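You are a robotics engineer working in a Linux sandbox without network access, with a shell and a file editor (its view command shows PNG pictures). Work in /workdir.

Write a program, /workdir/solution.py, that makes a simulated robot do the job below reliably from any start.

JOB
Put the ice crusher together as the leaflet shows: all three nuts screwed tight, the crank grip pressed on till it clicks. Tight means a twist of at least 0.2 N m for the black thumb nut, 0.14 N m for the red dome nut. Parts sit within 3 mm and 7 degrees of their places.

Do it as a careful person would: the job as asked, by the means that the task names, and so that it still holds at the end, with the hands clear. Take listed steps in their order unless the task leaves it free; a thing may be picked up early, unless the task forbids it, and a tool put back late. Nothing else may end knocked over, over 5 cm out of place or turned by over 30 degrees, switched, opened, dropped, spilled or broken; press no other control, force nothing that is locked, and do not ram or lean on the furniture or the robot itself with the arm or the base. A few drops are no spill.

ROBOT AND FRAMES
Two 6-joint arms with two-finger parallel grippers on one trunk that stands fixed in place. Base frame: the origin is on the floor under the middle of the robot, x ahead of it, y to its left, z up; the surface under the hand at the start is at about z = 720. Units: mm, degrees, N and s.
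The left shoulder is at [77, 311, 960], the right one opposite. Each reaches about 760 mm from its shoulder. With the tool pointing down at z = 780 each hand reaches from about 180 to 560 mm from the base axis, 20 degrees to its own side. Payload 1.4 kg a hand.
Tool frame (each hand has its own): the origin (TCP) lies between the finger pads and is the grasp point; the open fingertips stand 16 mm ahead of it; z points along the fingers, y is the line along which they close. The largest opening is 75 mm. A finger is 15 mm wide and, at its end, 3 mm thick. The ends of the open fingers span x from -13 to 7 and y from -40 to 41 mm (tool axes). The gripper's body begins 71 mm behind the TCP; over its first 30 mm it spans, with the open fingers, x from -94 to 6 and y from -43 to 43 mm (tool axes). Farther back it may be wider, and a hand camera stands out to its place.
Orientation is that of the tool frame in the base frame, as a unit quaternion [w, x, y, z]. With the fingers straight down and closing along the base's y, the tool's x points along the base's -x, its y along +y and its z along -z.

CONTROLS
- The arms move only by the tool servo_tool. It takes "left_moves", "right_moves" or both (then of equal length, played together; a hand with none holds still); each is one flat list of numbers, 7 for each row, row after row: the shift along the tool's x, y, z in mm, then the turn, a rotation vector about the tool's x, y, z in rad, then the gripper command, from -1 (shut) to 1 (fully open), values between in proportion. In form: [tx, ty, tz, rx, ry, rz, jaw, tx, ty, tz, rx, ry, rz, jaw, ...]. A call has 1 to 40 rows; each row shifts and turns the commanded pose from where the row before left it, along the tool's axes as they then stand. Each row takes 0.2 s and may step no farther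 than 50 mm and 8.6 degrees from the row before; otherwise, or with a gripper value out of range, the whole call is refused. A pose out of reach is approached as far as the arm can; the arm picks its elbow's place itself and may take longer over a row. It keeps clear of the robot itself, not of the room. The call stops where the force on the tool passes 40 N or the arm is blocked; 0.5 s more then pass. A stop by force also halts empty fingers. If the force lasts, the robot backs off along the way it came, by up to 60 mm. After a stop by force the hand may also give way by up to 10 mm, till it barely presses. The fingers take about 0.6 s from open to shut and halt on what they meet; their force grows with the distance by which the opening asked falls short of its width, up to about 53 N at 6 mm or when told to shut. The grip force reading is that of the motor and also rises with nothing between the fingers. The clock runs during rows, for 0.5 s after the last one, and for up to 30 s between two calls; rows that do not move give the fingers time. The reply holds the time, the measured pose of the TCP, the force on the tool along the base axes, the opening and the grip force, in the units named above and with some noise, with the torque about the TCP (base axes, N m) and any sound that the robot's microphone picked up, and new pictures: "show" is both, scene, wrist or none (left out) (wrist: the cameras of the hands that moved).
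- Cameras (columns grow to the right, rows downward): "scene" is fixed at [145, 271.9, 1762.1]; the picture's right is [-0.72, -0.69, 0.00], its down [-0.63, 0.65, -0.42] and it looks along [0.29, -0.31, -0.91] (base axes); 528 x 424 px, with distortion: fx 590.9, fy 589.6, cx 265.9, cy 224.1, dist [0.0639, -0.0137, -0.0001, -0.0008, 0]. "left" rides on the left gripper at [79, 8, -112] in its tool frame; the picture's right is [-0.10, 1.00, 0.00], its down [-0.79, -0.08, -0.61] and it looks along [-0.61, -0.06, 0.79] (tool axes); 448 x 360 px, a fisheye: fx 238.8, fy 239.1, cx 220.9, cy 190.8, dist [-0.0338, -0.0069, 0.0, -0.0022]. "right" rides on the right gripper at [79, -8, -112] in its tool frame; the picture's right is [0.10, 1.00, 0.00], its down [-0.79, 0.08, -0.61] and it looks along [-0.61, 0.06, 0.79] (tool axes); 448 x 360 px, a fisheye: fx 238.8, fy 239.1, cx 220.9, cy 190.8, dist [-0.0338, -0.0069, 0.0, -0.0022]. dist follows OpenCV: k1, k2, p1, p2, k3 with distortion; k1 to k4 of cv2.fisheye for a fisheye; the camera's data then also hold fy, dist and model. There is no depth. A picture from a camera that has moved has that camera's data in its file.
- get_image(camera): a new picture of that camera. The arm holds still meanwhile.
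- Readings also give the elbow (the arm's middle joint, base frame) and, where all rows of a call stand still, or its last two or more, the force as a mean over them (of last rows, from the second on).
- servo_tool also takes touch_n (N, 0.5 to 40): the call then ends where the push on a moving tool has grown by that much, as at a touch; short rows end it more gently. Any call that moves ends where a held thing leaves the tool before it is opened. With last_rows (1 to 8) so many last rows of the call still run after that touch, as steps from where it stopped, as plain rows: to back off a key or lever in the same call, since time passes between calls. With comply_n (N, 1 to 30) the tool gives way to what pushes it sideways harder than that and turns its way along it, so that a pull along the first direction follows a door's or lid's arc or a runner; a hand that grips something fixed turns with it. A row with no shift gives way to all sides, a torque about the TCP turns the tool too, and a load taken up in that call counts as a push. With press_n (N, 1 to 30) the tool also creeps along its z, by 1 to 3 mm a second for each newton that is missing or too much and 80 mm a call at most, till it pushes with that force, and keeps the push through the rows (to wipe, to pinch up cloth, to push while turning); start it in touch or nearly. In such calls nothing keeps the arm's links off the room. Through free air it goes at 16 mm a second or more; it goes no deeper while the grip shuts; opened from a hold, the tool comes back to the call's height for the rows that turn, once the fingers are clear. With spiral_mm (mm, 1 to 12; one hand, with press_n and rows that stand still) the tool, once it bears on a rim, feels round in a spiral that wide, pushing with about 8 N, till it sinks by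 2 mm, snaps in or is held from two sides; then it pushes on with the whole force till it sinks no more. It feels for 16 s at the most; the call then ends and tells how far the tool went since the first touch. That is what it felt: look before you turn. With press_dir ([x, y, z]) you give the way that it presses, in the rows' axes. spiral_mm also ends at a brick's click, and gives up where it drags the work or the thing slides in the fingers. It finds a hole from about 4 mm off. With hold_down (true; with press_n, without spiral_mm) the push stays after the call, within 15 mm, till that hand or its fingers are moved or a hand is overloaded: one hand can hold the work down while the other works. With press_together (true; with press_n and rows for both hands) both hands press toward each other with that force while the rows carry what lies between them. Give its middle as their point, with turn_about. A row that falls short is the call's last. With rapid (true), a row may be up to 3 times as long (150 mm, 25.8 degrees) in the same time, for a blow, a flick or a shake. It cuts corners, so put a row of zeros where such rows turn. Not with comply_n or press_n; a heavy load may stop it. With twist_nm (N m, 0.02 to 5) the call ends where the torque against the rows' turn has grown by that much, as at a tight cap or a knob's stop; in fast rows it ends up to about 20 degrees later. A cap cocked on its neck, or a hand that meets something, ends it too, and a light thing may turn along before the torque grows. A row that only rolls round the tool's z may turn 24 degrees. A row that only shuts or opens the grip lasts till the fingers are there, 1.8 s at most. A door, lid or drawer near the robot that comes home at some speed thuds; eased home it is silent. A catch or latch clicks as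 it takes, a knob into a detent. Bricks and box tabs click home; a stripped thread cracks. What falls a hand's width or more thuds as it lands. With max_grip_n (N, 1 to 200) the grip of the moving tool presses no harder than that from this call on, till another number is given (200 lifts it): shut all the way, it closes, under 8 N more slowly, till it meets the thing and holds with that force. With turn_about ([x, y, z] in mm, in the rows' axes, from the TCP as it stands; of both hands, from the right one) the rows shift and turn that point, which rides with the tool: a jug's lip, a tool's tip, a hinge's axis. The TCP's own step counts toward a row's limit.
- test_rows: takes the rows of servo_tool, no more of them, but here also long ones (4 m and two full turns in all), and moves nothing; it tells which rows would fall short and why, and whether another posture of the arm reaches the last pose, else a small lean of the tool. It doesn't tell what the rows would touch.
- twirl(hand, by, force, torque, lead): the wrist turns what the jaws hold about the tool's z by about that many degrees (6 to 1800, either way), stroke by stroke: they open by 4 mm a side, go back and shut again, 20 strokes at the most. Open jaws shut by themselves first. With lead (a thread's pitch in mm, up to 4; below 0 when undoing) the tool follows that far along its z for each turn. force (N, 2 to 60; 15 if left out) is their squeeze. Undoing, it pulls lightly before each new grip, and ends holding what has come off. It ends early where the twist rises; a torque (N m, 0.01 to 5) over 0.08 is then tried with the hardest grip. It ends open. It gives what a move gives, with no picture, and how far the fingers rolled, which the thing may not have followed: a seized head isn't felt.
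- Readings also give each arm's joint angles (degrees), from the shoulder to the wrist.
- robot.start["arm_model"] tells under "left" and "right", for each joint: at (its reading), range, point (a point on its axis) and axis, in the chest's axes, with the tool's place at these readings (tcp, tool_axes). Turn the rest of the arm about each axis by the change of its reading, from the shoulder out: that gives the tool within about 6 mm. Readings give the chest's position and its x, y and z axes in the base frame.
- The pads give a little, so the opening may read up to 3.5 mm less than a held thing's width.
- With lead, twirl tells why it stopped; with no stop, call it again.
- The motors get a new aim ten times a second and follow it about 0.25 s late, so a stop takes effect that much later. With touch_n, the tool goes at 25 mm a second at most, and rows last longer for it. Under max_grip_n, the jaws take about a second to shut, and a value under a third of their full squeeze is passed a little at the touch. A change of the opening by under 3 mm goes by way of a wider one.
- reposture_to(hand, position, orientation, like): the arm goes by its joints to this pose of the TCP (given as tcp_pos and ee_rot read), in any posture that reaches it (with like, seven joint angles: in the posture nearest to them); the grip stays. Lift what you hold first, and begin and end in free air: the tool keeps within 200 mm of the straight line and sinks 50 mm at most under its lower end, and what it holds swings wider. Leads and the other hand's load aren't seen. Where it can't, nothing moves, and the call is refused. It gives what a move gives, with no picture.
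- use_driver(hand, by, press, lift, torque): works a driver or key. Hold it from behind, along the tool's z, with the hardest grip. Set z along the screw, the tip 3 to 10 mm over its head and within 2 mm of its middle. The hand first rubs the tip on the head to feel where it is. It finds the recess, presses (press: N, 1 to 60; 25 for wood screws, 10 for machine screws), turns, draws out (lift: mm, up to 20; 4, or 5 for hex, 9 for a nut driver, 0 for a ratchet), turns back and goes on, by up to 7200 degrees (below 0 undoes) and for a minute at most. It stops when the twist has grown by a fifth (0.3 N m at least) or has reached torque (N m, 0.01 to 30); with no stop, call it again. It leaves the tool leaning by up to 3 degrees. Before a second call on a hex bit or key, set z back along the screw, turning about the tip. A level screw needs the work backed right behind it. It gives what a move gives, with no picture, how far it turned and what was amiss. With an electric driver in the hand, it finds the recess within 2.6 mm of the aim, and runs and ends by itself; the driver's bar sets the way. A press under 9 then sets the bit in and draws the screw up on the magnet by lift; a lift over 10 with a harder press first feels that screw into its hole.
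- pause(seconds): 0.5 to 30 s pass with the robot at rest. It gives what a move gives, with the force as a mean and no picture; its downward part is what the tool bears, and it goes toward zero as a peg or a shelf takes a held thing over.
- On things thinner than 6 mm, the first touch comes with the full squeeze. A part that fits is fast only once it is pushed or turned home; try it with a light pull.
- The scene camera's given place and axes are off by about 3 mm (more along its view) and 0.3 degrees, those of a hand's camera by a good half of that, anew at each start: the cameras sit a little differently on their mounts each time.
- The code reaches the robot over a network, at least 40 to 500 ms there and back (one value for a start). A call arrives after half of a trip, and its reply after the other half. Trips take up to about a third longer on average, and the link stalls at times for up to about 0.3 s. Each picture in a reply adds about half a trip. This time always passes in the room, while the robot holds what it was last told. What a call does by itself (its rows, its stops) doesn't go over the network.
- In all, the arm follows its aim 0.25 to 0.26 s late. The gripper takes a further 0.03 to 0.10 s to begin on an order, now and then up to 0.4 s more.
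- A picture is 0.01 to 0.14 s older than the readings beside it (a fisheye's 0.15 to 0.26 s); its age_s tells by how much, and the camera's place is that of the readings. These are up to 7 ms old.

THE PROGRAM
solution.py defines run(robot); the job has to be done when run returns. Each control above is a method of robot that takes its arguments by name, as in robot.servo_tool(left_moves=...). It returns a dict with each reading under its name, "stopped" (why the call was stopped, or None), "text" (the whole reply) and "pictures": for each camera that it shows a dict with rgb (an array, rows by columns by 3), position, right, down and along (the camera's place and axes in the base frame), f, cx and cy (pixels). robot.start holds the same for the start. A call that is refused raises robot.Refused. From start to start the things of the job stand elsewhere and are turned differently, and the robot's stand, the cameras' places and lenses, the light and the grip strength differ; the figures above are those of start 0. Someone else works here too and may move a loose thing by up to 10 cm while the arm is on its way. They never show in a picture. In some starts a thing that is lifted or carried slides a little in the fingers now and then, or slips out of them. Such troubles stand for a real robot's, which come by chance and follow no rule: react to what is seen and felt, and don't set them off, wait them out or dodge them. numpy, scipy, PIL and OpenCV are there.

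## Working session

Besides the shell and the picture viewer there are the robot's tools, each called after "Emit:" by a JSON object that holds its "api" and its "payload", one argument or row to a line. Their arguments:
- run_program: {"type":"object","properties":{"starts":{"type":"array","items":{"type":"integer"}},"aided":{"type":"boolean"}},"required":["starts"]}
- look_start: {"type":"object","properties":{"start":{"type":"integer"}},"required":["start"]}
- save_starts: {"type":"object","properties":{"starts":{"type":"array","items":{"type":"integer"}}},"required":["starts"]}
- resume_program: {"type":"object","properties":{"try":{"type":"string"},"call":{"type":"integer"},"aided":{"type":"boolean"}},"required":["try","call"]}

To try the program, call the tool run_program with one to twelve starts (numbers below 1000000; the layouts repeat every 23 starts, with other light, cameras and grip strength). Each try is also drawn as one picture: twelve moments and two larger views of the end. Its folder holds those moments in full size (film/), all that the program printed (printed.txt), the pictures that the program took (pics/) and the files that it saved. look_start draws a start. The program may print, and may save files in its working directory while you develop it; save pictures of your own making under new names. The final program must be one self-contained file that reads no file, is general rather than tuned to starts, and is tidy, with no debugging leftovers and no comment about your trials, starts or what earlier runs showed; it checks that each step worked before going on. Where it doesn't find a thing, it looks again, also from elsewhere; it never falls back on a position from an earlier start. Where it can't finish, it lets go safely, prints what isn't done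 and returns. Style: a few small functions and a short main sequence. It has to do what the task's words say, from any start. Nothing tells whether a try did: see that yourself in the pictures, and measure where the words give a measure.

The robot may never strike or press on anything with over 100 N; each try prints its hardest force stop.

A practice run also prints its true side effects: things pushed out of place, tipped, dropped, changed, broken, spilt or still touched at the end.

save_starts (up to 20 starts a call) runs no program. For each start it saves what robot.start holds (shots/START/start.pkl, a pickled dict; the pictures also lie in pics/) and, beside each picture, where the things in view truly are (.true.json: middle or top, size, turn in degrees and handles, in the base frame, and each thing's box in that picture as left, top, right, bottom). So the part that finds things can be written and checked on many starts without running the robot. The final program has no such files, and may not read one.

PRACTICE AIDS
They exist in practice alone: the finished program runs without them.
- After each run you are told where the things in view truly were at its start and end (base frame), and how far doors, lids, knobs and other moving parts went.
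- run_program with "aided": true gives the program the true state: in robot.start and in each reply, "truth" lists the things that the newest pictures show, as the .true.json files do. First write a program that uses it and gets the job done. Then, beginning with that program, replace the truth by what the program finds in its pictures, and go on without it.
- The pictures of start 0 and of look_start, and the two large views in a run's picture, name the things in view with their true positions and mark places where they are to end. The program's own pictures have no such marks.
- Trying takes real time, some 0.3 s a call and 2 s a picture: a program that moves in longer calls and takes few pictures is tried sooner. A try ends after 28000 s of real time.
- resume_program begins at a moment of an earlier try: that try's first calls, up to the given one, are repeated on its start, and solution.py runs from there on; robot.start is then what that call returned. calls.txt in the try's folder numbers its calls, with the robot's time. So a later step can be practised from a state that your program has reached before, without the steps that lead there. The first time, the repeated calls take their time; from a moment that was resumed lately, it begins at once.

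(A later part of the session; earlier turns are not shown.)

```bash
cd /workdir && cat src/70_hands.py
```

```text
# ---------------------------------------------------------------- taking parts and laying them down

SURE = .16                              # the least support for a thing that is really there


def glance(bench, arm, part, least=SURE):
    """Measures a part's pose afresh; a poor view leaves it as it was."""
    view = bench.look(arm, part)
    found = support([view], part)
    if found < least:
        raise Setback(f'the {part.name} is not where it should be')
    if found < SURE:
        part.local = part.belief
    elif part.parent is None:
        bench.lay(part, part.T, view.camera.T[:3, 3])


def holds(arm, part):
    width = span(part, inv(part.T) @ arm.hand.T)
    return max(width - 6, .3) < arm.width < width + 4


def grasp(bench, arm, part, pinch, lift):
    """Comes down from so high and pinches a part."""
    bench.handled, arm.pinch = part, pinch
    arm.set_jaw(Chooser(bench, part).opening(arm, part, pinch)[1])
    bench.visit(arm, withdrawn(part.T @ pinch, lift))
    glance(bench, arm, part, SURE * .5 if bench.mishaps else SURE)
    arm.go(withdrawn(part.T @ pinch, 14), within=2.5)
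    glance(bench, arm, part, SURE * .4)
    arm.go(part.T @ pinch, 6, within=2)
    arm.open_to(0)
    if not holds(arm, part):
        raise Setback(f'the fingers missed the {part.name}')


def take(bench, arm, part, pinch):
    """Pinches a part and lifts it."""
    lift = HOVER if part.parent is None else KINDS[part.name].clear + 20
    grasp(bench, arm, part, pinch, lift)
    miss, flat = to_twist(inv(arm.hand.T) @ part.T @ pinch), part.name == 'crank'
    for axis in [np.cross([0, 1, 0], pinch[2, :3]), pinch[2, :3]][:1 + flat]:       # the pads centre it and square it up
        miss[1], miss[3:] = 0, miss[3:] - axis * (axis @ miss[3:])
    part.put(from_twist(miss) @ inv(pinch), arm.hand, firmness(1.5, 1.5, 1.5, .6, .6, .7 if flat else 3))
    arm.load, below = part, arm.hand.T
    lifted = arm.go(withdrawn(below, lift)) and holds(arm, part)
    if not lifted or support([bench.look(arm, part)], part) < SURE * .7:
        if holds(arm, part):
            arm.go(below, 6, free=False)
        part.put(part.T)
        let_go(arm, lift)
        raise Setback(f'the {part.name} did not come up')


def let_go(arm, up):
    """Opens the fingers and draws them away."""
    arm.open_to(arm.width + 16)
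    arm.load = None
    arm.go(withdrawn(arm.hand.T, up))


def set_down(bench, arm, T):
    """Lays the held part down where it touches the table with the hand at T."""
    part = arm.load
    bench.travel(arm, raised(T, 30))
    bench.look(arm, part)
    skin = moved(T @ part.local, part.skin)
    T = raised(T, (bench.ground(skin) - skin[:, 2]).max())
    arm.go(raised(T, 6), within=3)
    arm.go(T, 3, free=False)
    bench.lay(part, settled(part, part.T))
    let_go(arm, HOVER)
    part.info = firmness(5, 5, 1, 1, 1, 8)
    glance(bench, arm, part)


def put_aside(bench, arm):
    """Sets the held part down, as upright as may be, where there is room."""
    part, rests = arm.load, Rests(bench, arm.load)
    for tilt, spot in itertools.product((0, 90, 180), rests.spots):
        cost, T = min(rests.ways(arm, inv(part.local), spot, tilt), key=lambda way: way[0], default=(np.inf, None))
        if cost < 8:
            return set_down(bench, arm, T)
    raise Setback(f'there is no room to lay the {part.name} down')


def rake(bench, part):
    """Pushes a part with the shut fingers: nearer if it is beyond reach, over if it stands on its edge."""
    plan, bench.handled = choose_rake(bench, part), part
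    if not plan:
        raise Setback(f'no hand can take the {part.name}')
    arm, T, stroke = plan
    bench.park(arm)
    arm.set_jaw(0)
    bench.visit(arm, shift(*summit(part) + 22 * UP) @ T)
    glance(bench, arm, part)
    arm.go(shift(*summit(part) + 10 * UP) @ T, 6, within=2)
    arm.go(shift(*summit(part)) @ T, 3, free=False)
    arm.go(shift(*summit(part) + stroke) @ T, 3, free=False)
    arm.go(raised(arm.hand.T, 35))
    part.put(shift(*stroke) @ part.T)
    search(bench, part)


def relocate(bench, part, goals=()):
    """Brings a part to a handier place, and nearer to upright if it has fallen."""
    plan = None if on_its_edge(part) else choose_detour(bench, part, goals)
    if not plan:
        return rake(bench, part)
    take(bench, plan[0], part, plan[1])
    set_down(bench, plan[0], plan[2])


def clear_away(bench, parts, zones):
    """Lays some parts down outside some zones, each given by its points."""
    bench.kept_free = zones
    for part in parts:
        relocate(bench, part)
    bench.kept_free = []


def fetch(bench, part, goals):
    """Gets a part into a hand, by way of the table if it must be turned or passed over; gives the hand and the goal."""
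    for _ in range(5):
        plan = choose(bench, part, goals)
        if plan:
            take(bench, plan[0], part, plan[1])
            return plan[0], plan[2]
        other = None if on_its_edge(part) or grasps(bench, part) else hindrance(bench, part)
        if other:
            clear_away(bench, [other], [part.T[:3, 3] + tube('hole', 0, 170, 0, 1).skin(20)])
        else:
            relocate(bench, part, goals)
    raise Setback(f'no hand can take the {part.name} to its place')


# ---------------------------------------------------------------- fitting parts

PUSH, CANT = 2.2, 4
LANDINGS = ((3, 0), (5.5, 0), (3, 1.5), (3, -1.5), (0, 0), (5.5, 2.5), (5.5, -2.5), (8, 0))      # how far short and aside
MOUTHS = {'housing': [(-STUD, 0, 22), (STUD, 0, 22)], 'hopper': [(-STUD, 0, 0), (STUD, 0, 0)]}
LEAD_INS = {'lid': 10.2, 'crank': 9.8}                  # these first pass over a thinner tip that is so long


class Fitting:
    """A held part on its way to its seat."""

    def __init__(self, bench, arm, seat):
        self.bench, self.arm, self.part, self.seat = bench, arm, arm.load, seat
        self.kind, self.mouths = KINDS[self.part.name], np.array(MOUTHS.get(self.part.name, [(0, 0, 0)]), float)
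        self.entry, self.rim = self.kind.entry + LEAD_INS.get(self.part.name, 0), -np.inf

    def over(self, rise):
        """The hand's pose with the part so far over its seat."""
        return raised(self.seat.T, rise) @ inv(self.part.local)

    def holes(self):
        return moved(self.part.T, self.mouths)

    def misses(self):
        """From the part's holes to where they belong."""
        return moved(self.seat.T, self.mouths) - self.holes()

    def rise(self):
        return -self.misses()[:, 2].min()

    def astray(self):
        return np.hypot(*self.misses()[:, :2].T).max()

    def depth(self):
        """How far the part has surely sunk: by the pictures, or by the readings since it bore on the rim."""
        return max(self.entry - self.rise() - 2, self.rim - forward(self.arm.q)[2, 3])

    def look(self):
        view = watch(self.bench, self.arm, self.seat, self.part)
        if not holds(self.arm, self.part) or support([view], self.part) < SURE * .7:
            raise Setback(f'the {self.part.name} has slipped')

    def approach(self):
        self.bench.travel(self.arm, self.over(self.kind.clear + 22))
        self.look()
        if self.kind.clear > self.entry + 14:
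            self.arm.go(self.over(self.kind.clear + 10), 8, within=2)

    def hover(self):
        self.arm.go(self.over(self.entry + 6), 8, within=2)
        self.arm.anchor()
        self.look()

    def land(self, offset):
        """Sets the part down on the rim, with its holes so far from their places."""
        for _ in range(5):
            drift = self.arm.slopes(self.holes()) @ self.arm.shoulder_step(self.entry - self.rise())
            by = self.misses() + offset - drift
            if np.hypot(*by[:, :2].T).max() > .7:
                self.arm.nudge(self.holes(), by)
        self.arm.lean(self.rise() - self.entry, PUSH)
        if abs(self.rise() - self.entry) < 3.5:
            self.rim = max(self.rim, forward(self.arm.q)[2, 3])

    def sunk(self):
        """Whether the part has gone on; if it seems so, it must also go deeper."""
        if self.depth() > 1.2:
            self.arm.lean(min(self.rise() - self.kind.release, 5), PUSH + 1)
        near = 5 if self.part.radius < 20 else 7
        return self.astray() < near and self.depth() > min(.55 * (self.entry - self.kind.release), 4)

    def scan(self, short, aside, pace=3, sway=2.3):
        """A picture tells little about distance: so the part lands short, and is rubbed onward till it drops."""
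        arm, step = self.arm, np.zeros(6)
        way = unit(unit((self.part.T - arm.camera.T)[:3, 3] * [1, 1, 0]) + spin(2, arm.q[0])[:3, 0])
        self.land(aside * np.cross(UP, way) - short * way)
        step[[1, 3, 4]] = np.linalg.solve(arm.slopes(self.holes()).mean(0)[:, [1, 3, 4]], pace * way)
        aim = arm.pushing(PUSH) + [0, 0, 0, np.sign(step[3]) * arm.friction[3] / 2, 0, 0]
        for k in range(8):
            if self.sunk():
                return True
            if k == 7 or self.astray() > 10 or self.misses().mean(0) @ way < -max(short, 3.5):
                break
            arm.rub(aim + k * step, aim + (k + 1) * step, (-1) ** k * np.array([0, sway, len(self.mouths) - 1]))
        arm.hoist(self.entry + 4 - self.rise())
        return False

    def enter(self, play=0):
        """Sets the part on whatever it meets next, with which it has so much play."""
        for short, aside in LANDINGS:
            self.hover()
            if self.scan(short - play, aside):
                return
        raise Setback(f'the {self.part.name} does not go on')

    def lead_in(self):
        if self.entry > self.kind.entry:
            self.enter(3)
            self.entry, self.rim = self.kind.entry, -np.inf

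    def swing(self, local):
        """Turns the seat, and the part with it about its own foot."""
        rise, self.seat.local, self.rim = self.rise(), local, -np.inf
        poses = glide(self.part.T, raised(self.seat.T, rise), 4)
        self.arm.follow([self.arm.model.joints_for(T @ inv(self.part.local)) for T in poses], free=False)

    def lower(self):
        """Slides the part straight down from where it has gone on."""
        arm, part = self.arm, self.part
        part.put(inv(arm.hand.T) @ shift(*self.misses().mean(0)[:2]) @ part.T, arm.hand, part.info)
        for _ in range(4):
            arm.go(self.over(self.kind.release - 2), 5, free=False)
            if self.rise() < self.kind.release + 2.5:
                break
            arm.rub(*[arm.pushing(PUSH + 1)] * 2, (2, 2.3, 0))

    def release(self, rise=0):
        """Lets go, and checks that the part then sits so far over its seat."""
        self.part.put(raised(self.seat.local, rise), self.seat.parent, SEATED)
        let_go(self.arm, max(50, self.kind.clear - self.kind.release + 15))
        check_seat(self.bench, self.arm, self.part, self.seat, rise)


def swivelled(turn):
    """The crank's pose on the rotor; it droops a little."""
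    return shift(z=KINDS['crank'].seat) @ spin(2, turn) @ spin(1, 2.3)


def watch(bench, arm, seat, part):
    """Measures the assembly under a seat, and the part that belongs there."""
    stand = bench.part('stand')
    view = bench.look(arm, *seat.parent.chain(), part)
    if support([view], *[b for b in bench.parts if stand in b.chain()]) < SURE:
        raise Setback('the stand is not where it should be')
    stand.belief = stand.local
    if seat.parent.info is SWIVELS:
        seat.parent.belief = swivelled(heading(seat.parent.local[:2, 0]))
    return view


def find_hanging(bench, views, part, seat):
    """Notes where a part hangs that has not reached its seat, or that it is lost; a big one may lie well askew."""
    heights, finds = np.arange(0, KINDS[part.name].entry + 3, 6), []
    for k in range(len(heights) + 44 * (part.radius > 40)):
        start = raised(seat.local, heights[k % len(heights)]) if k < 32 else max(finds, key=lambda find: find[0])[1]
        stray = bench.random.normal(0, (6, 6, 0, 7, 7, 20)) * (k >= len(heights))
        part.put(start @ from_twist(stray), seat.parent, firmness(3, 3, 3, 5, 5, 6))
        sweep(views, part, [part])
        fit(views, [part], [part], (6, 3, 2))
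        finds.append((support(views, part), part.local))
    found, local = max(finds, key=lambda find: find[0])
    if found < .8 * KINDS[part.name].shows:
        return part.put(seat.T)
    part.put(local, seat.parent, LEANING)
    if part.name == 'crank':
        seat.local = shift(*seat.local[:3, 3]) @ spin(2, heading(local[:2, 0]))


def check_seat(bench, arm, part, seat, rise=0, slack=2.2):
    """Makes sure that a part sits so far over its seat."""
    crank, views = part.name == 'crank', []
    for attempt in range(arm is None, 3):
        if attempt:
            arm, T = choose_view(bench, moved(seat.T, part.middle * 1.6 * UP), [arm] if arm else bench.arms, attempt - 1)
            bench.visit(arm, T)
        part.put(raised(seat.local, rise) @ spin(1, 4 * crank), seat.parent, firmness(.7, .7, 3, 2, 2, 3 + 4 * crank))
        view = watch(bench, arm, seat, part)
        off = to_twist(inv(part.belief) @ part.local)
        if support([view], part) > KINDS[part.name].shows and abs(off[2]) < slack + 2.3 * crank and np.hypot(*off[3:5]) < 5:
            return part.put(turned(part.belief, off[5]), seat.parent, SWIVELS if crank else SEATED)
        views.append(view.freeze(arm, bench.chest))
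    find_hanging(bench, views[-2:], part, seat)
    raise Setback(f'the {part.name} does not sit right')


def insert(fitting):
    fitting.lead_in()
    fitting.enter()
    fitting.lower()
    if fitting.part.name in MOUTHS and fitting.rise() > 5:
        raise Setback(f'the {fitting.part.name} has missed the studs')


def hexagon_fit(view, centre):
    """For each heading from 0 to 59 degrees: how well the near rim of the rotor's hexagon shows with a flat that way."""
    angles = heading(view.camera.T[:3, 3] - centre) + np.arange(-75, 76, 5)
    radii = 6 / np.cos(wrap(angles - np.arange(60)[:, None], 60) * DEG)
    rim = centre + np.stack([radii * np.cos(angles * DEG), radii * np.sin(angles * DEG), 0 * radii], -1)
    down = unit((view.project(rim - UP) - view.project(rim)).mean((0, 1)))
    slips = np.mgrid[-1.5:1.6:.5, -1:1.1:.5].reshape(2, -1).T @ [down, down[::-1] * [1, -1]]
    pixels, light = view.project(rim) + slips[:, None, None], np.log(view.rgb.mean(2) + 10)
    return (lookup(light, pixels - .7 * down) - lookup(light, pixels + .7 * down)).mean(2).max(0)


def read_hexagon(bench, seat):
    """Finds out from two sides how the rotor is turned."""
    rotor, fits = seat.parent, 0
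    for skip in range(2):
        arm, T = choose_view(bench, moved(rotor.T, 98 * UP), bench.arms, skip, (35, 55, 80))
        bench.visit(arm, T)
        fits = fits + hexagon_fit(watch(bench, arm, seat, bench.part('lid')), moved(rotor.T, 98 * UP))
    rotor.put(rotor.belief @ spin(2, fits.argmax() - heading(rotor.T[:2, 0])), rotor.parent, SEATED)


def engage(fitting):
    """Sets the crank on the rotor's hexagon, with its near side hanging a little to catch, and turns it along the stand."""
    arm, seat, crank, chooser = fitting.arm, fitting.seat, fitting.part, Chooser(fitting.bench, fitting.part)
    straight, goal, cant = seat.local, seat.T, from_twist(np.r_[0, 0, 0, -CANT * crank.local[1, :3]])
    for trial, aside in ((0, 0), (0, 1.5), (6, -1.5), (-6, 0), (0, -1.5), (11, 0), (-11, 1.5)):
        turn = chooser.meshing(arm, crank, goal, arm.pinch, trial)[1]
        fitting.swing(straight @ spin(2, turn) @ cant)
        fitting.lead_in()
        fitting.hover()
        if fitting.scan(6.5, aside, 2.1, 3):
            for local in straight @ spin(2, turn), straight:
                fitting.swing(local)
                fitting.lower()
            return arm.rub(*[arm.pushing(PUSH + 1)] * 2, (1, 1.2, 0))
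    raise Setback('the crank does not go on')


def press(fitting):
    """Pushes the grip down till it has clicked."""
    arm = fitting.arm
    fitting.enter(2.5)
    fitting.lower()
    for force in range(6, 22, 3):
        if not arm.clicked and fitting.rise() > -5:
            arm.bear(force)
    arm.bear(0)
    if not arm.clicked:
        raise Setback('the grip does not click')


def read_crank(bench):
    """The crank swivels at a touch: finds out where it points, and gives its angle to the stand."""
    crank = bench.part('crank')
    hub, riders = Body('seat', local=swivelled(0), parent=crank.parent), [b for b in bench.parts if crank in b.chain()]
    for skip in range(5):
        arm, T = choose_view(bench, hub.T[:3, 3] + 15 * UP, bench.arms, skip, (90, 130))
        bench.visit(arm, T)
        view, finds = watch(bench, arm, hub, crank), []
        for turn in range(0, 360, 8):
            crank.put(swivelled(turn), crank.parent, firmness(.3, .3, .3, .3, 1.5, 6))
            fit([view], [crank], riders, (4, 2))
            finds.append(((evidence([view], *riders) - .25).sum(), heading(crank.local[:2, 0])))
        edges, turn = max(finds)
        crank.put(swivelled(turn), crank.parent, SWIVELS)
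        if edges > 7 + max(other for other, at in finds if abs(wrap(at - turn)) > 12):
            return wrap(heading(crank.T[:2, 0]) - heading(bench.part('stand').T[:2, 0]), 180)
    raise Setback('the crank does not show')


def align(bench, grip, seat):
    """Turns the crank by its grip till it lies along the stand."""
    crank = seat.parent
    for _ in range(6):
        askew = read_crank(bench)
        if abs(askew) < 3.5:
            return
        arc = [turned(crank.T, -a) @ grip.local for a in np.linspace(0, np.clip(askew, -40, 40), 14)]
        plan = choose(bench, grip, arc[-1:])
        if not plan:
            break
        arm, pinch, _ = plan
        grasp(bench, arm, grip, pinch, HOVER)
        arm.follow([arm.model.joints_for(T @ pinch) for T in arc[1:]], free=False)
        arm.go(arc[-1] @ pinch, 3, within=1.5, free=False)
        crank.put(swivelled(heading((inv(crank.parent.T) @ arc[-1] @ inv(grip.local))[:2, 0])), crank.parent, SWIVELS)
        let_go(arm, 50)
        check_seat(bench, arm, grip, seat)
    raise Setback('the crank does not lie along the stand')


# ---------------------------------------------------------------- screwing

TIGHT = {'nut': .34, 'dome': .24}       # N m beyond the joints' friction, with a margin


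class Screwing:
    """A hand that turns a nut down its thread, stroke by stroke."""

    def __init__(self, bench, nut, seat):
        self.bench, self.nut, self.seat, self.idle = bench, nut, seat, [.08]
        plan = choose_strokes(bench, nut, shift(*seat.T[:3, 3]))
        if not plan:
            raise Setback(f'no hand can turn the {nut.name}')
        self.arm, self.pinch, self.first, self.last = plan
        self.opening = KINDS[nut.name].width + 12

    def hold(self, angle, rise=0):
        return shift(*self.seat.T[:2, 3], self.nut.T[2, 3] + rise) @ spin(2, angle) @ self.pinch

    def swing(self, start, end, rise, **options):
        angles = np.linspace(start, end, int(abs(end - start) / 7.5) + 2)[1:]
        return self.arm.follow([self.arm.model.joints_for(self.hold(a, rise)) for a in angles], **options)

    def measure(self):
        self.nut.put(shift(*self.seat.local[:2, 3], self.nut.local[2, 3]), self.seat.parent, firmness(.5, .5, 1.5, 1, 1, 3))
        if support([watch(self.bench, self.arm, self.seat, self.nut)], self.nut) < SURE * .7:
            self.nut.put(self.nut.T)
            raise Setback(f'the {self.nut.name} has come off')
        self.nut.local[2, 3] = np.clip(self.nut.local[2, 3], self.seat.local[2, 3], self.seat.local[2, 3] + 8)

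    def reach(self):
        self.arm.set_jaw(self.opening)
        self.bench.visit(self.arm, self.hold(self.first, 30))
        self.measure()

    def grip(self, force):
        self.arm.go(self.hold(self.first, 1.5), 6, within=2)
        self.arm.open_to(0, force)

    def go_back(self):
        """Lets go and swings to where a stroke begins."""
        self.arm.open_to(self.opening)
        turn = heading((self.arm.hand.T @ inv(self.pinch))[:2, 0])
        middle = (self.first + self.last) / 2
        self.swing(middle + wrap(turn - middle), self.first, 2)
        self.arm.anchor()

    def stroke(self):
        """A light stroke; tells whether the nut ran free all the way."""
        self.grip(15)
        free = self.swing(self.first, self.last, 0, free=False, twist_nm=.12)
        self.idle += [self.arm.twist] * free
        return free

    def wring(self):
        """A slow and firm stroke; tells whether the nut got tight."""
        self.grip(40)
        wanted = TIGHT[self.nut.name] + np.clip(np.median(self.idle), 0, .2)
        for angle in np.arange(self.first - 4, max(self.last, self.first - 90), -4):
            self.arm.follow([self.arm.model.joints_for(self.hold(angle, 1))], free=False)
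            if self.arm.twist > wanted:
                self.arm.send([self.arm.q])
                return True
        return False

    def run(self):
        self.reach()
        for count in range(1, int(4500 / (self.first - self.last))):
            free = self.stroke()
            self.go_back()
            if not free:
                if self.wring():
                    let_go(self.arm, 50)
                    return check_seat(self.bench, self.arm, self.nut, self.seat)
                self.go_back()
            if count % 3 == 0 or not free:
                self.measure()
        raise Setback(f'the {self.nut.name} does not get tight')
```

```bash
cd /workdir && cat src/60_plan.py src/90_main.py
```

```text
# ---------------------------------------------------------------- choosing a hand and a pinch

HOVER = 45
PITCHES, ODD_PITCHES = (0, 15, 30, 42, 52), (-45, -36, -28, 58)
FINGERTIP = np.array([(7, 0, 14.5), (0, 0, 16), (-9, 0, 12), (-28, 0, -14)])
POST = np.array([STUD, 0, 0])
TURNS, HUB_FLATS = range(0, 360, 15), (-30, 30, 150, 210)


def raised(T, by):
    return shift(z=by) @ T


def turned(T, degrees):
    return pose(T[:3, 3], (spin(2, degrees) @ T)[:3, :3])


def withdrawn(T, by):
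    """A hand's pose farther up, with the same things between its fingers; near the chest it also moves ahead."""
    way = np.array([.5 * (T[0, 3] < 215), 0, 1])
    return shift(*by * (way - T[:3, 1] * (T[:3, 1] @ way))) @ T


def span(part, pinch):
    """How wide a part is between the pads: across its axis, or from foot to top."""
    return np.ptp(part.skin[:, 2]) if abs(pinch[2, 1]) > .7 else KINDS[part.name].width


def pinch_at(tip, pitch, aside=0):
    """The hand's pose in a part's frame with the fingertips at this height."""
    drop = -moved(aimed(0, pitch), FINGERTIP)[:, 2].min()
    return shift(-1.5 - pitch / (20 if pitch > 0 else 6.5), aside, tip + drop) @ aimed(0, pitch)


def pinches(name, pitches):
    """The hand's possible poses in a part's frame, each with its pitch."""
    kind, places = KINDS[name], [spin(2, turn) for turn in (HUB_FLATS if name == 'crank' else TURNS)]
    if name == 'stand':
        places = [shift(STUD) @ place for place in places if place[0, 0] < .6]
    for tip, pitch, s in itertools.product(kind.tips, pitches, SIDES if kind.aside else (1,)):
        if name != 'stand' or pitch >= 30 + 10 * (tip < 70):
            yield from ((place @ pinch_at(tip, pitch, s * kind.aside), pitch) for place in places)


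class Chooser:
    """Rates poses of a hand by how well they are reached and how clear of things they are."""

    def __init__(self, bench, part=None):
        self.room, self.known, self.mishaps, self.rotor = Room(bench, part), {}, bench.mishaps, bench.part('rotor')
        self.chest = bench.chest.skin[bench.chest.skin[:, 0] > 120]

    def cost(self, arm, T, width, heights, fine=0):
        """Fine moves want a well bent elbow."""
        key = arm.side, width, heights, fine, *T[:3].round(1).ravel()
            self.known[key] = self.rate(arm, T, width, heights, fine)

    def rate(self, arm, T, width, heights, fine):
        joints = np.array([arm.model.joints_for(withdrawn(T, h)) for h in (heights[0], heights[-1])])
        free = min(map(leeway, joints))
        if free < 0:
            return np.inf
        hulls = hand_hulls(arm, min(width, 75))
        gap = min(self.room.limb_gap(arm.model.pose_at(q), q) for q in joints) - 3
        for at in (withdrawn(T, h) for h in heights if gap >= 2.5):
            gap = min(gap, self.room.gap(hulls, at, 12), self.chest_gap(hulls, at))
        if gap < 2.5:
            return np.inf
        straight = max(75 - joints[:, 2].mean(), 0) ** 2 / 300
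        unlucky = sum(abs(joints[0] - q).max() < 20 for side, q in self.mishaps if side == arm.side)
        return 12 / (free + 3) + 12 / gap + abs(joints[0, 4:]).sum() / 60 + fine * straight + 1.5 * unlucky

    def chest_gap(self, hulls, T):
        """The robot keeps its hand, and the camera a little less so, away from its chest."""
        points = moved(inv(T), self.chest[np.linalg.norm(self.chest - T[:3, 3], axis=1) < 200])
        return min(hull.distance(points - offset).min(initial=99) - (3 if k == 3 else 16)
                   for k, (hull, offset) in enumerate(hulls))

    def opening(self, arm, part, pinch):
        """The cost of pinching a part, and the opening to come down with: a narrower one if there is little room."""
        for spare, risk in ((26, 0), (13, 2)):
            width = span(part, pinch) + spare
            cost = self.cost(arm, part.T @ pinch, width, (0, 20, HOVER), .3) + risk
            if cost < np.inf:
                shut = self.room.gap(hand_hulls(arm, span(part, pinch)), part.T @ pinch, 3)
                return cost if shut > 1.5 else np.inf, width
        return cost, width

    def taking(self, arm, part, pinch):
        return self.opening(arm, part, pinch)[0]

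    def fitting(self, arm, part, goal, pinch):
        """The cost of fitting a part that is held so, if its seat is at the goal."""
        kind, width, T = KINDS[part.name], span(part, pinch), goal @ pinch
        heights = kind.release, (kind.release + kind.entry) / 2, kind.entry + 10, kind.clear + 25
        return self.cost(arm, T, width + 10, heights) + self.cost(arm, T, width, (kind.entry,), 3) / 3

    def meshing(self, arm, crank, goal, pinch, trial):
        """The cost of the handier of the two turns from the goal that fit the rotor's hexagon, and that turn."""
        turn = (heading(self.rotor.T[:2, 0]) + trial - heading(goal[:2, 0])) % 60
        return min((min(self.fitting(arm, crank, goal @ spin(2, a), pinch), 999) + abs(a) / 40, a) for a in (turn, turn - 60))

    def swinging(self, arm, crank, goal, pinch):
        """The crank goes on only where the hexagon lets it, and is then swung to the goal."""
        costs = [self.meshing(arm, crank, goal, pinch, trial)[0] for trial in (-12, 12)]
        return (sum(costs) + self.fitting(arm, crank, goal, pinch)) / 3 if max(costs) < 999 else np.inf


def choose(bench, part, goals):
    """The best (arm, pinch, goal) by which one pinch takes the part to one of the goals; None if there is none."""
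    chooser, best = Chooser(bench, part), (np.inf, None)
    rate = chooser.swinging if part.name == 'crank' else chooser.fitting
    for arm, (pinch, pitch) in itertools.product(bench.arms, pinches(part.name, PITCHES) if tilt_of(part.T) < 45 else ()):
        cost = abs(pitch - 15) / 25 + chooser.taking(arm, part, pinch)
        for goal in goals if cost < best[0] else ():
            total = cost + rate(arm, part, goal, pinch)
            if total < best[0]:
                best = total, (arm, pinch, goal)
    return best[1]


def grasps(bench, part):
    """Every (cost, arm, pinch) that takes a loose part, whichever way up it lies; less firm ones are the last resort."""
    chooser, tilt, pitches = Chooser(bench, part), tilt_of(part.T), PITCHES + ODD_PITCHES
    if tilt < 45:
        frames = glide(part.T, settled(part, part.T), 14)[:1 + (tilt > 15)]
        firm = [inv(part.T) @ frame @ pinch for frame in frames for pinch, _ in pinches(part.name, pitches)]
    else:
        waist = moved(part.T, (KINDS[part.name].tips[0] + 6) * UP)
        floor = bench.ground(waist[None])[0]
        yaws = TURNS if tilt > 135 else heading(part.T[:2, 2]) + np.arange(0, 360, 90 if part.radius < 25 else 180)
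        firm = [inv(part.T) @ shift(*waist[:2], floor) @ spin(2, yaw) @ pinch_at(max(waist[2] - floor - 7, 2.5), pitch)
                for yaw in yaws for pitch in pitches]
        firm = [raised(pinch, max(2 - moved(pinch, FINGERTIP)[:, 2].min(), 0) * (pinch[2, 2] < -.3)) for pinch in firm]
        firm = [pinch for pinch in firm
                if all(hull.distance(moved(inv(pinch), part.skin) - offset).min() > 1
                       for hull, offset in hand_hulls(bench.arms[0], min(span(part, pinch) + 26, 75)))]

    def rated(options, risk):
        costs = [(chooser.taking(arm, part, pinch) + risk, arm, pinch) for pinch in options for arm in bench.arms]
        return [option for option in costs if option[0] < np.inf]

    options = rated(firm, 0)
    if min((cost for cost, _, _ in options), default=9) > 5:
        hands = [part.T @ pinch for pinch in firm]
        eased = [raised(T, 4.5) for T in hands] + [shift(*s * 4.5 * np.cross(UP, T[:3, 1])) @ T for T in hands for s in SIDES]
        eased += [turned(T, a) for T in hands for a in (-15, 15) if 45 < tilt < 135]
        options += rated([inv(part.T) @ T for T in eased], 1.5)
    return sorted(options, key=lambda option: option[0])


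class Rests:
    """The free places on the board for a part, the nearest to the stand and the robot first."""

    def __init__(self, bench, part):
        self.part, self.board, self.chooser = part, bench.board.T, Chooser(bench, part)
        self.taken = cKDTree(np.vstack([self.chooser.room.few, *bench.kept_free])[:, :2])
        grid = moved(self.board, np.array(list(itertools.product(range(-260, 261, 26), range(-121, 122, 22), [9]))))
        room = self.taken.query(grid[:, :2])[0] - np.ptp(part.skin[:, 1]) / 2
        liking = np.linalg.norm(grid - bench.part('stand').T[:3, 3] * [.7, .7, 1], axis=1) - 4 * np.minimum(room, 50)
        self.spots = [grid[k] for k in np.argsort(liking) if room[k] > 14]

    def ways(self, arm, pinch, spot, tilt):
        """Each (cost, hand's pose) for setting the part down at a spot, with its axis tilted about so far."""
        part = self.part
        for pitch in (-30, -15, *PITCHES):
            held = aimed(0, pitch) @ inv(pinch)
            skin, askew = moved(held, part.skin), abs(tilt_of(held) - tilt)
            foot = np.r_[moved(held, part.middle)[:2], skin[:, 2].min()]
            for turn in TURNS if askew < 22 else ():
                place = shift(*spot) @ spin(2, turn) @ shift(*-foot)
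                points, T = moved(place, skin[::9]), place @ aimed(0, pitch)
                cost = askew / 4 + self.chooser.cost(arm, T, span(part, pinch) + 14, (0, HOVER), .3)
                if (cost < np.inf and (abs(moved(inv(self.board), points)[:, :2]) < [296, 146]).all()
                        and self.taken.query(points[:, :2])[0].min() > 12):
                    yield cost, T


def choose_detour(bench, part, goals):
    """The (arm, pinch, hand's pose) for laying a part down so that it is easier to take to its seat, or None."""
    rests, options, tilt = Rests(bench, part), {}, 90 * round(tilt_of(part.T) / 90)
    for cost, arm, pinch in grasps(bench, part):
        options.setdefault((arm, round(pinch[2, 2], 1), round(pinch[2, 0], 1)), (cost, arm, pinch))
    for aim, spot in itertools.product(sorted({max(tilt - 90, 0), tilt}), rests.spots[:12] + rests.spots[12::6]):
        plans = [(cost + more, arm, pinch, T) for cost, arm, pinch in options.values()
                 for more, T in rests.ways(arm, pinch, spot, aim)]
        alike, tried = 30 if aim == 90 or part.name in WINGED else 360, set()
        for _, arm, pinch, T in sorted(plans, key=lambda plan: plan[0]):
            facing_way = heading((T @ inv(pinch))[:2, 2 if aim == 90 else 0]) % 360 // alike
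            if facing_way not in tried and promising(bench, part, T @ inv(pinch), goals):
                return arm, pinch, T
            tried.add(facing_way)


def settled(part, T):
    """The pose into which a part tips when it is let go at T: on its foot, on its side or on its head."""
    tilt, middle = tilt_of(T), moved(T, part.middle)
    by = (90 * round(tilt / 90) - tilt) * unit(np.cross(UP, T[:3, 2]))
    return from_twist(np.r_[middle, by]) @ shift(*-middle) @ T


def promising(bench, part, T, goals):
    """Whether, from T, one more pinch would take the part to its seat, or onto its foot if it lies on its side."""
    before = part.local, part.parent, part.info
    bench.lay(part, settled(part, T))
    if tilt_of(T) > 45:
        good = any(cost < 6 and pinch[2, 2] < -.6 for cost, _, pinch in grasps(bench, part))
    else:
        good = not goals or choose(bench, part, goals) is not None
    part.put(*before)
    return good


def on_its_edge(part):
    return part.name == 'crank' and 45 < tilt_of(part.T) < 135


def choose_rake(bench, part):
    """The (arm, hand's pose from the part's summit, stroke) that draw a far part in or tip the crank over, or None."""
    chooser, around, options, top = Chooser(bench, part), Chooser(bench), [], summit(part)
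    for arm in bench.arms:
        out = (part.T - arm.model.shoulder)[:3, 3] * [1, 1, 0]
        if on_its_edge(part):
            way, start, length, hands = -unit(part.T[:3, 2] * [1, 1, 0]), (17, 16), 31, ((0,), PITCHES, (-40, -20, 0, 20, 40))
        elif np.linalg.norm(out) > 670:
            way, start, length, hands = -unit(out), (part.radius + 4, 3.5), 48, ((-90, 90), (46, 50, 54, 58), (-12, 0, 12))
        else:
            continue
        for roll, pitch, turn in itertools.product(*hands):
            T = shift(*-start[0] * way - start[1] * UP) @ aimed(heading(out) + turn, pitch) @ spin(2, roll) @ shift(z=-15)
            cost = sum(chooser.cost(arm, shift(*top + k * length * way) @ T, 0, (0, 30)) for k in (0, .5, 1)) + abs(turn) / 6
            if on_its_edge(part):
                cost += around.cost(arm, shift(*top) @ T, 0, (0, 15)) + pitch / 25
            if cost < np.inf:
                options.append((cost, (arm, T, length * way)))
    return min(options, key=lambda option: option[0])[1] if options else None


def summit(part):
    return np.r_[moved(part.T, part.middle)[:2], moved(part.T, part.skin)[:, 2].max()]


def hindrance(bench, part):
    """The loose part that keeps the hands from another one, or None."""
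    loose = [other for other in bench.known[1:] if other.parent is None and other is not part]
    for other in sorted(loose, key=lambda other: np.linalg.norm((other.T - part.T)[:2, 3]) - other.radius)[:3]:
        info, other.info = other.info, None
        freed = grasps(bench, part)
        other.info = info
        if freed:
            return other


def barred(bench):
    """The loose parts that the growing assembly would keep the hands from."""
    future, parts, furniture = {'stand': bench.part('stand')}, [], bench.furniture
    for part, (name, x) in zip(bench.parts[1:], STEPS):
        if part in bench.known and part.parent is None and not any(cost < 7 for cost, _, _ in grasps(bench, part)):
            parts.append(part)
        future[name] = Body(name, SHAPES[name], shift(x, 0, KINDS[name].seat), future[KINDS[name].base])
        bench.furniture = bench.furniture + [future[name]]
    bench.furniture = furniture
    return parts


def facing(T, other):
    """The stand is alike at both ends: T, or T turned end for end, whichever is more like the other pose."""
    return T @ spin(2, 180 * (T[:3, 0] @ other[:3, 0] < 0))


def trailed(T, post):
    """The stand's pose once a post has been pulled to this point; it swings about the other one."""
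    return shift(*post[:2], BOARD) @ spin(2, heading(post - moved(T, -POST))) @ shift(*-POST)


def choose_pull(bench, stand, berth):
    """The (arm, pinch, stand's pose) that pull the post which lags most some way toward its place."""
    ends = [(T, moved(facing(berth, T) - T, POST)) for T in (stand.T, stand.T @ spin(2, 180))]
    for T, way in sorted(ends, key=lambda end: -np.linalg.norm(end[1])):
        stand.put(T, None, FLAT)
        plan = choose(bench, stand, [trailed(T, moved(T, POST) + unit(way) * np.clip(np.linalg.norm(way), 10, 55))])
        if plan:
            return plan
    raise Setback('no hand can pull the stand nearer')


def handy(bench, T, reach):
    """Whether a stand at T is well within reach, with the board under both posts."""
    points = moved(T, np.outer((0, -1, 1), POST))
    radii = np.hypot(points[:, 0] - 60, abs(points[:, 1]) - 300)
    return radii[0] < reach and radii.max() < reach + 25 and points[:, 0].min() > 300 and bench.ground(points, -5).min() == BOARD


def glide(start, end, pace):
    """Poses on the way from one pose to another, at most so many mm or degrees apart."""
    step = to_twist(inv(start) @ end)
    return [start @ from_twist(step * k) for k in np.linspace(0, 1, int(np.linalg.norm(step) / pace) + 2)]


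def choose_berth(bench, stand):
    """The nearest place within reach to drag the stand to, and the parts that lie in the way."""
    plate, options = stand.solids[0], []
    loose = [(part, moved(part.T, thinned(part.skin, 8))) for part in bench.known if not part.parent and part is not stand]
    for x, y, turn in itertools.product(range(-150, 151, 25), range(-60, 61, 15), (-20, 0, 20)):
        T = bench.board.T @ shift(x, y, BOARD - TABLE) @ spin(2, turn)
        T = facing(T, stand.T)
        if handy(bench, T, 520) and (bench.ground(moved(T, plate.corners)) == BOARD).all():
            way = [inv(at) for at in glide(stand.T, T, 20)]
            blocking = [part for part, skin in loose if min(plate.distance(moved(back, skin)).min() for back in way) < 18]
            cost = np.linalg.norm(to_twist(inv(stand.T) @ T)) + sum(15 + part.radius for part in blocking)
            options.append((cost, T, blocking))
    if not options:
        raise Setback('there is no place within reach for the stand')
    return min(options, key=lambda option: option[0])[1:]


def choose_view(bench, point, arms, skip=0, distances=(60, 110, 170, 240)):
    """A hand and a pose from which its camera sees a point well; skip passes over the best ones."""
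    chooser, options = Chooser(bench), []
    for arm, pitch, turn, distance in itertools.product(arms, (0, 20, 40), (-45, 0, 45), distances):
        yaw = heading(point - arm.model.shoulder[:3, 3]) + turn
        T = shift(*point) @ aimed(yaw, pitch) @ shift(-40 + distance / 4, 0, -distance)
        cost, eye = chooser.cost(arm, T, 75, (-12, 0)), (T @ arm.camera.local)[:3, 3]
        if cost < np.inf:
            aims = point + 12 * np.array([(1, 0, 0), (-1, 0, 0), (0, 1, 0), (0, -1, 0), (0, 0, 1)]) - eye
            hidden = cast(bench.known, eye, unit(aims))[0] < np.linalg.norm(aims, axis=1) - 35
            options.append((cost + distance * (1 + pitch / 70) / 60 + 2 * hidden.sum(), arm, T))
    if not options:
        raise Setback('no place to look from')
    return sorted(options, key=lambda option: option[0])[3 * skip % len(options)][1:]


def choose_strokes(bench, nut, axis):
    """The (arm, pinch, first and last angle) that turn a nut about its axis farthest in one stroke."""
    room, turns, best = Room(bench, nut), np.arange(-240, 241, 5), (-np.inf, None)
    for arm, pitch in itertools.product(bench.arms, (15, 30, 42, 52, 62)):
        pinch, hulls = pinch_at(3.5, pitch), hand_hulls(arm, KINDS[nut.name].width + 10)
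        poses = [axis @ spin(2, turn) @ pinch for turn in turns]
        joints = np.array([[arm.model.joints_for(raised(T, h)) for h in (0, 30)] for T in poses])
        runs, count = ndimage.label([min(map(leeway, q)) > 3 and q[0, 2] > 40 and room.gap(hulls, T, 6) > 3
                                     for T, q in zip(poses, joints)])
        for run in range(1, count + 1):
            arc = turns[runs == run]
            worth = min(np.ptp(arc), 200) - pitch
            if np.ptp(arc) >= 60 and worth > best[0]:
                best = worth, (arm, pinch, min(arc[-1] - 5, arc.mean() + 100), max(arc[0] + 5, arc.mean() - 100))
    return best[1]


# ---------------------------------------------------------------- the job

def drag(bench, stand, berth):
    """Pulls the stand over the board by one of its posts."""
    arm, pinch, goal = choose_pull(bench, stand, berth)
    grasp(bench, arm, stand, pinch, 25)
    held, hinge = inv(stand.T) @ arm.hand.T, adjoint(shift(*-POST))
    arm.haul([T @ held for T in glide(stand.T, goal, 2)])
    stand.put(trailed(stand.T, moved(arm.hand.T @ inv(held), POST)), None, hinge.T @ firmness(4, 4, .05, .05, .05, 7) @ hinge)
    let_go(arm, 30)
    glance(bench, arm, stand)


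def draw_near(bench, stand):
    """Brings a stand that is too far off within reach, after clearing its way."""
    if not handy(bench, stand.T, 548):
        berth, blocking = choose_berth(bench, stand)
        clear_away(bench, blocking, [moved(T, stand.solids[0].skin(15)) for T in glide(stand.T, berth, 20)])
        for _ in range(12):
            if max(np.linalg.norm(moved(facing(berth, stand.T) - stand.T, s * POST)) for s in SIDES) > 22:
                drag(bench, stand, berth)


def prepare(bench):
    """Gets the stand ready, and fetches the parts out from behind it."""
    draw_near(bench, bench.part('stand'))
    for part in barred(bench):
        for _ in range(3):
            if not grasps(bench, part) and choose_rake(bench, part):
                rake(bench, part)
        if choose_detour(bench, part, ()):
            relocate(bench, part)


def mount(bench, part, seat):
    """Takes a part to its seat and sets it on."""
    turns = (0, 180) if part.name in ('housing', 'hopper', 'crank') else TURNS
    if part.name == 'crank' and part.parent is None:
        read_hexagon(bench, seat)
    if part.name == 'grip':
        read_crank(bench)
    arm, goal = fetch(bench, part, [pose(seat.T[:3, 3], bench.part('stand').T[:3, :3]) @ spin(2, a) for a in turns])
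    seat.local = seat.local @ spin(2, heading((inv(seat.T) @ goal)[:2, 0]))
    fitting, arm.clicked = Fitting(bench, arm, seat), False
    fitting.approach()
    {'crank': engage, 'grip': press}.get(part.name, insert)(fitting)
    fitting.release(KINDS[part.name].release if part.name in TIGHT else 0)


def back_off(bench, arm):
    """Draws a hand up out of whatever it was doing; it keeps only what it really holds."""
    if arm.load and not holds(arm, arm.load):
        arm.load.put(arm.load.T)
        arm.load = None
    if arm.load:
        near = np.hypot(*(arm.load.T - bench.part('stand').T)[:2, 3]) < 100
        top = max(moved(part.T, part.skin)[:, 2].max() for part in bench.known if not bench.holder(part))
        arm.go(raised(arm.hand.T, max((top if near else BOARD) + 15 - arm.load.T[2, 3], 5)), 8)
    elif Room(bench).gap(hand_hulls(arm, arm.width), arm.hand.T, 25) < 25:
        arm.open_to(min(75, arm.width + 14))
        arm.go(withdrawn(arm.hand.T, 50))
    arm.anchor()


def recheck(bench, stand):
    """Looks at the stand, and searches for it if it has gone."""
    if stand in bench.known:
        with contextlib.suppress(Setback):
            arm, T = choose_view(bench, moved(stand.T, stand.middle), bench.arms, 0, (170, 240))
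            bench.visit(arm, T)
            return glance(bench, arm, stand, PLAIN)
    search(bench, stand)


def recover(bench, part, seat):
    """Frees the hands after a setback, and finds out where the stand and the part now are."""
    for arm in bench.arms:
        bench.mishaps.append((arm.side, arm.q))
        back_off(bench, arm)
        if arm.load:
            put_aside(bench, arm)
    recheck(bench, bench.part('stand'))
    if not seated(part) and np.hypot(*(part.T - seat.T)[:2, 3]) < 25:
        thread = KINDS[part.name].release / 2 * (part.name in TIGHT)
        with contextlib.suppress(Setback):
            check_seat(bench, None, part, seat, thread, thread + 2.2)
    for loose in dict.fromkeys([bench.handled, part]):
        if loose in bench.parts[1:] and loose.parent is None:
            search(bench, loose)


def seated(part):
    return part.parent is not None and part.info is not LEANING


def install(bench, name, x):
    """Carries out one step of the leaflet, with fresh tries after setbacks."""
    seat = Body('seat', local=shift(x, 0, KINDS[name].seat), parent=bench.part(KINDS[name].base))
    part = min((part for part in bench.parts if part.name == name and part.parent is None),
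               key=lambda part: np.linalg.norm(part.T - seat.T))
    bench.mishaps, bench.kept_free = [], []
    for attempt in range(7):
        try:
            if attempt or part not in bench.known:
                recover(bench, part, seat)
            if name == 'cup':
                prepare(bench)
            if not seated(part):
                mount(bench, part, seat)
            if name in TIGHT:
                Screwing(bench, part, seat).run()
            if name == 'grip':
                align(bench, part, seat)
            return
        except Setback as trouble:
            print(f'Setback: {trouble}.')
    raise Setback(f'the {name} could not be fitted')


def stand_clear(bench):
    """Lays down what a hand still holds and takes both hands away."""
    for arm in bench.arms:
        with contextlib.suppress(Setback, bench.robot.Refused):
            back_off(bench, arm)
            if arm.load:
                put_aside(bench, arm)
        with contextlib.suppress(Setback, bench.robot.Refused):
            bench.park(arm)


def run(robot):
    bench, steps = Bench(robot), list(STEPS)
    try:
        survey(bench)
        while steps:
            install(bench, *steps[0])
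            steps.pop(0)
        print('The ice crusher is put together.')
    except (Setback, robot.Refused) as trouble:
        print(f'Stopped: {trouble}. Not done: {", ".join(name for name, _ in steps)}.')
    stand_clear(bench)
```

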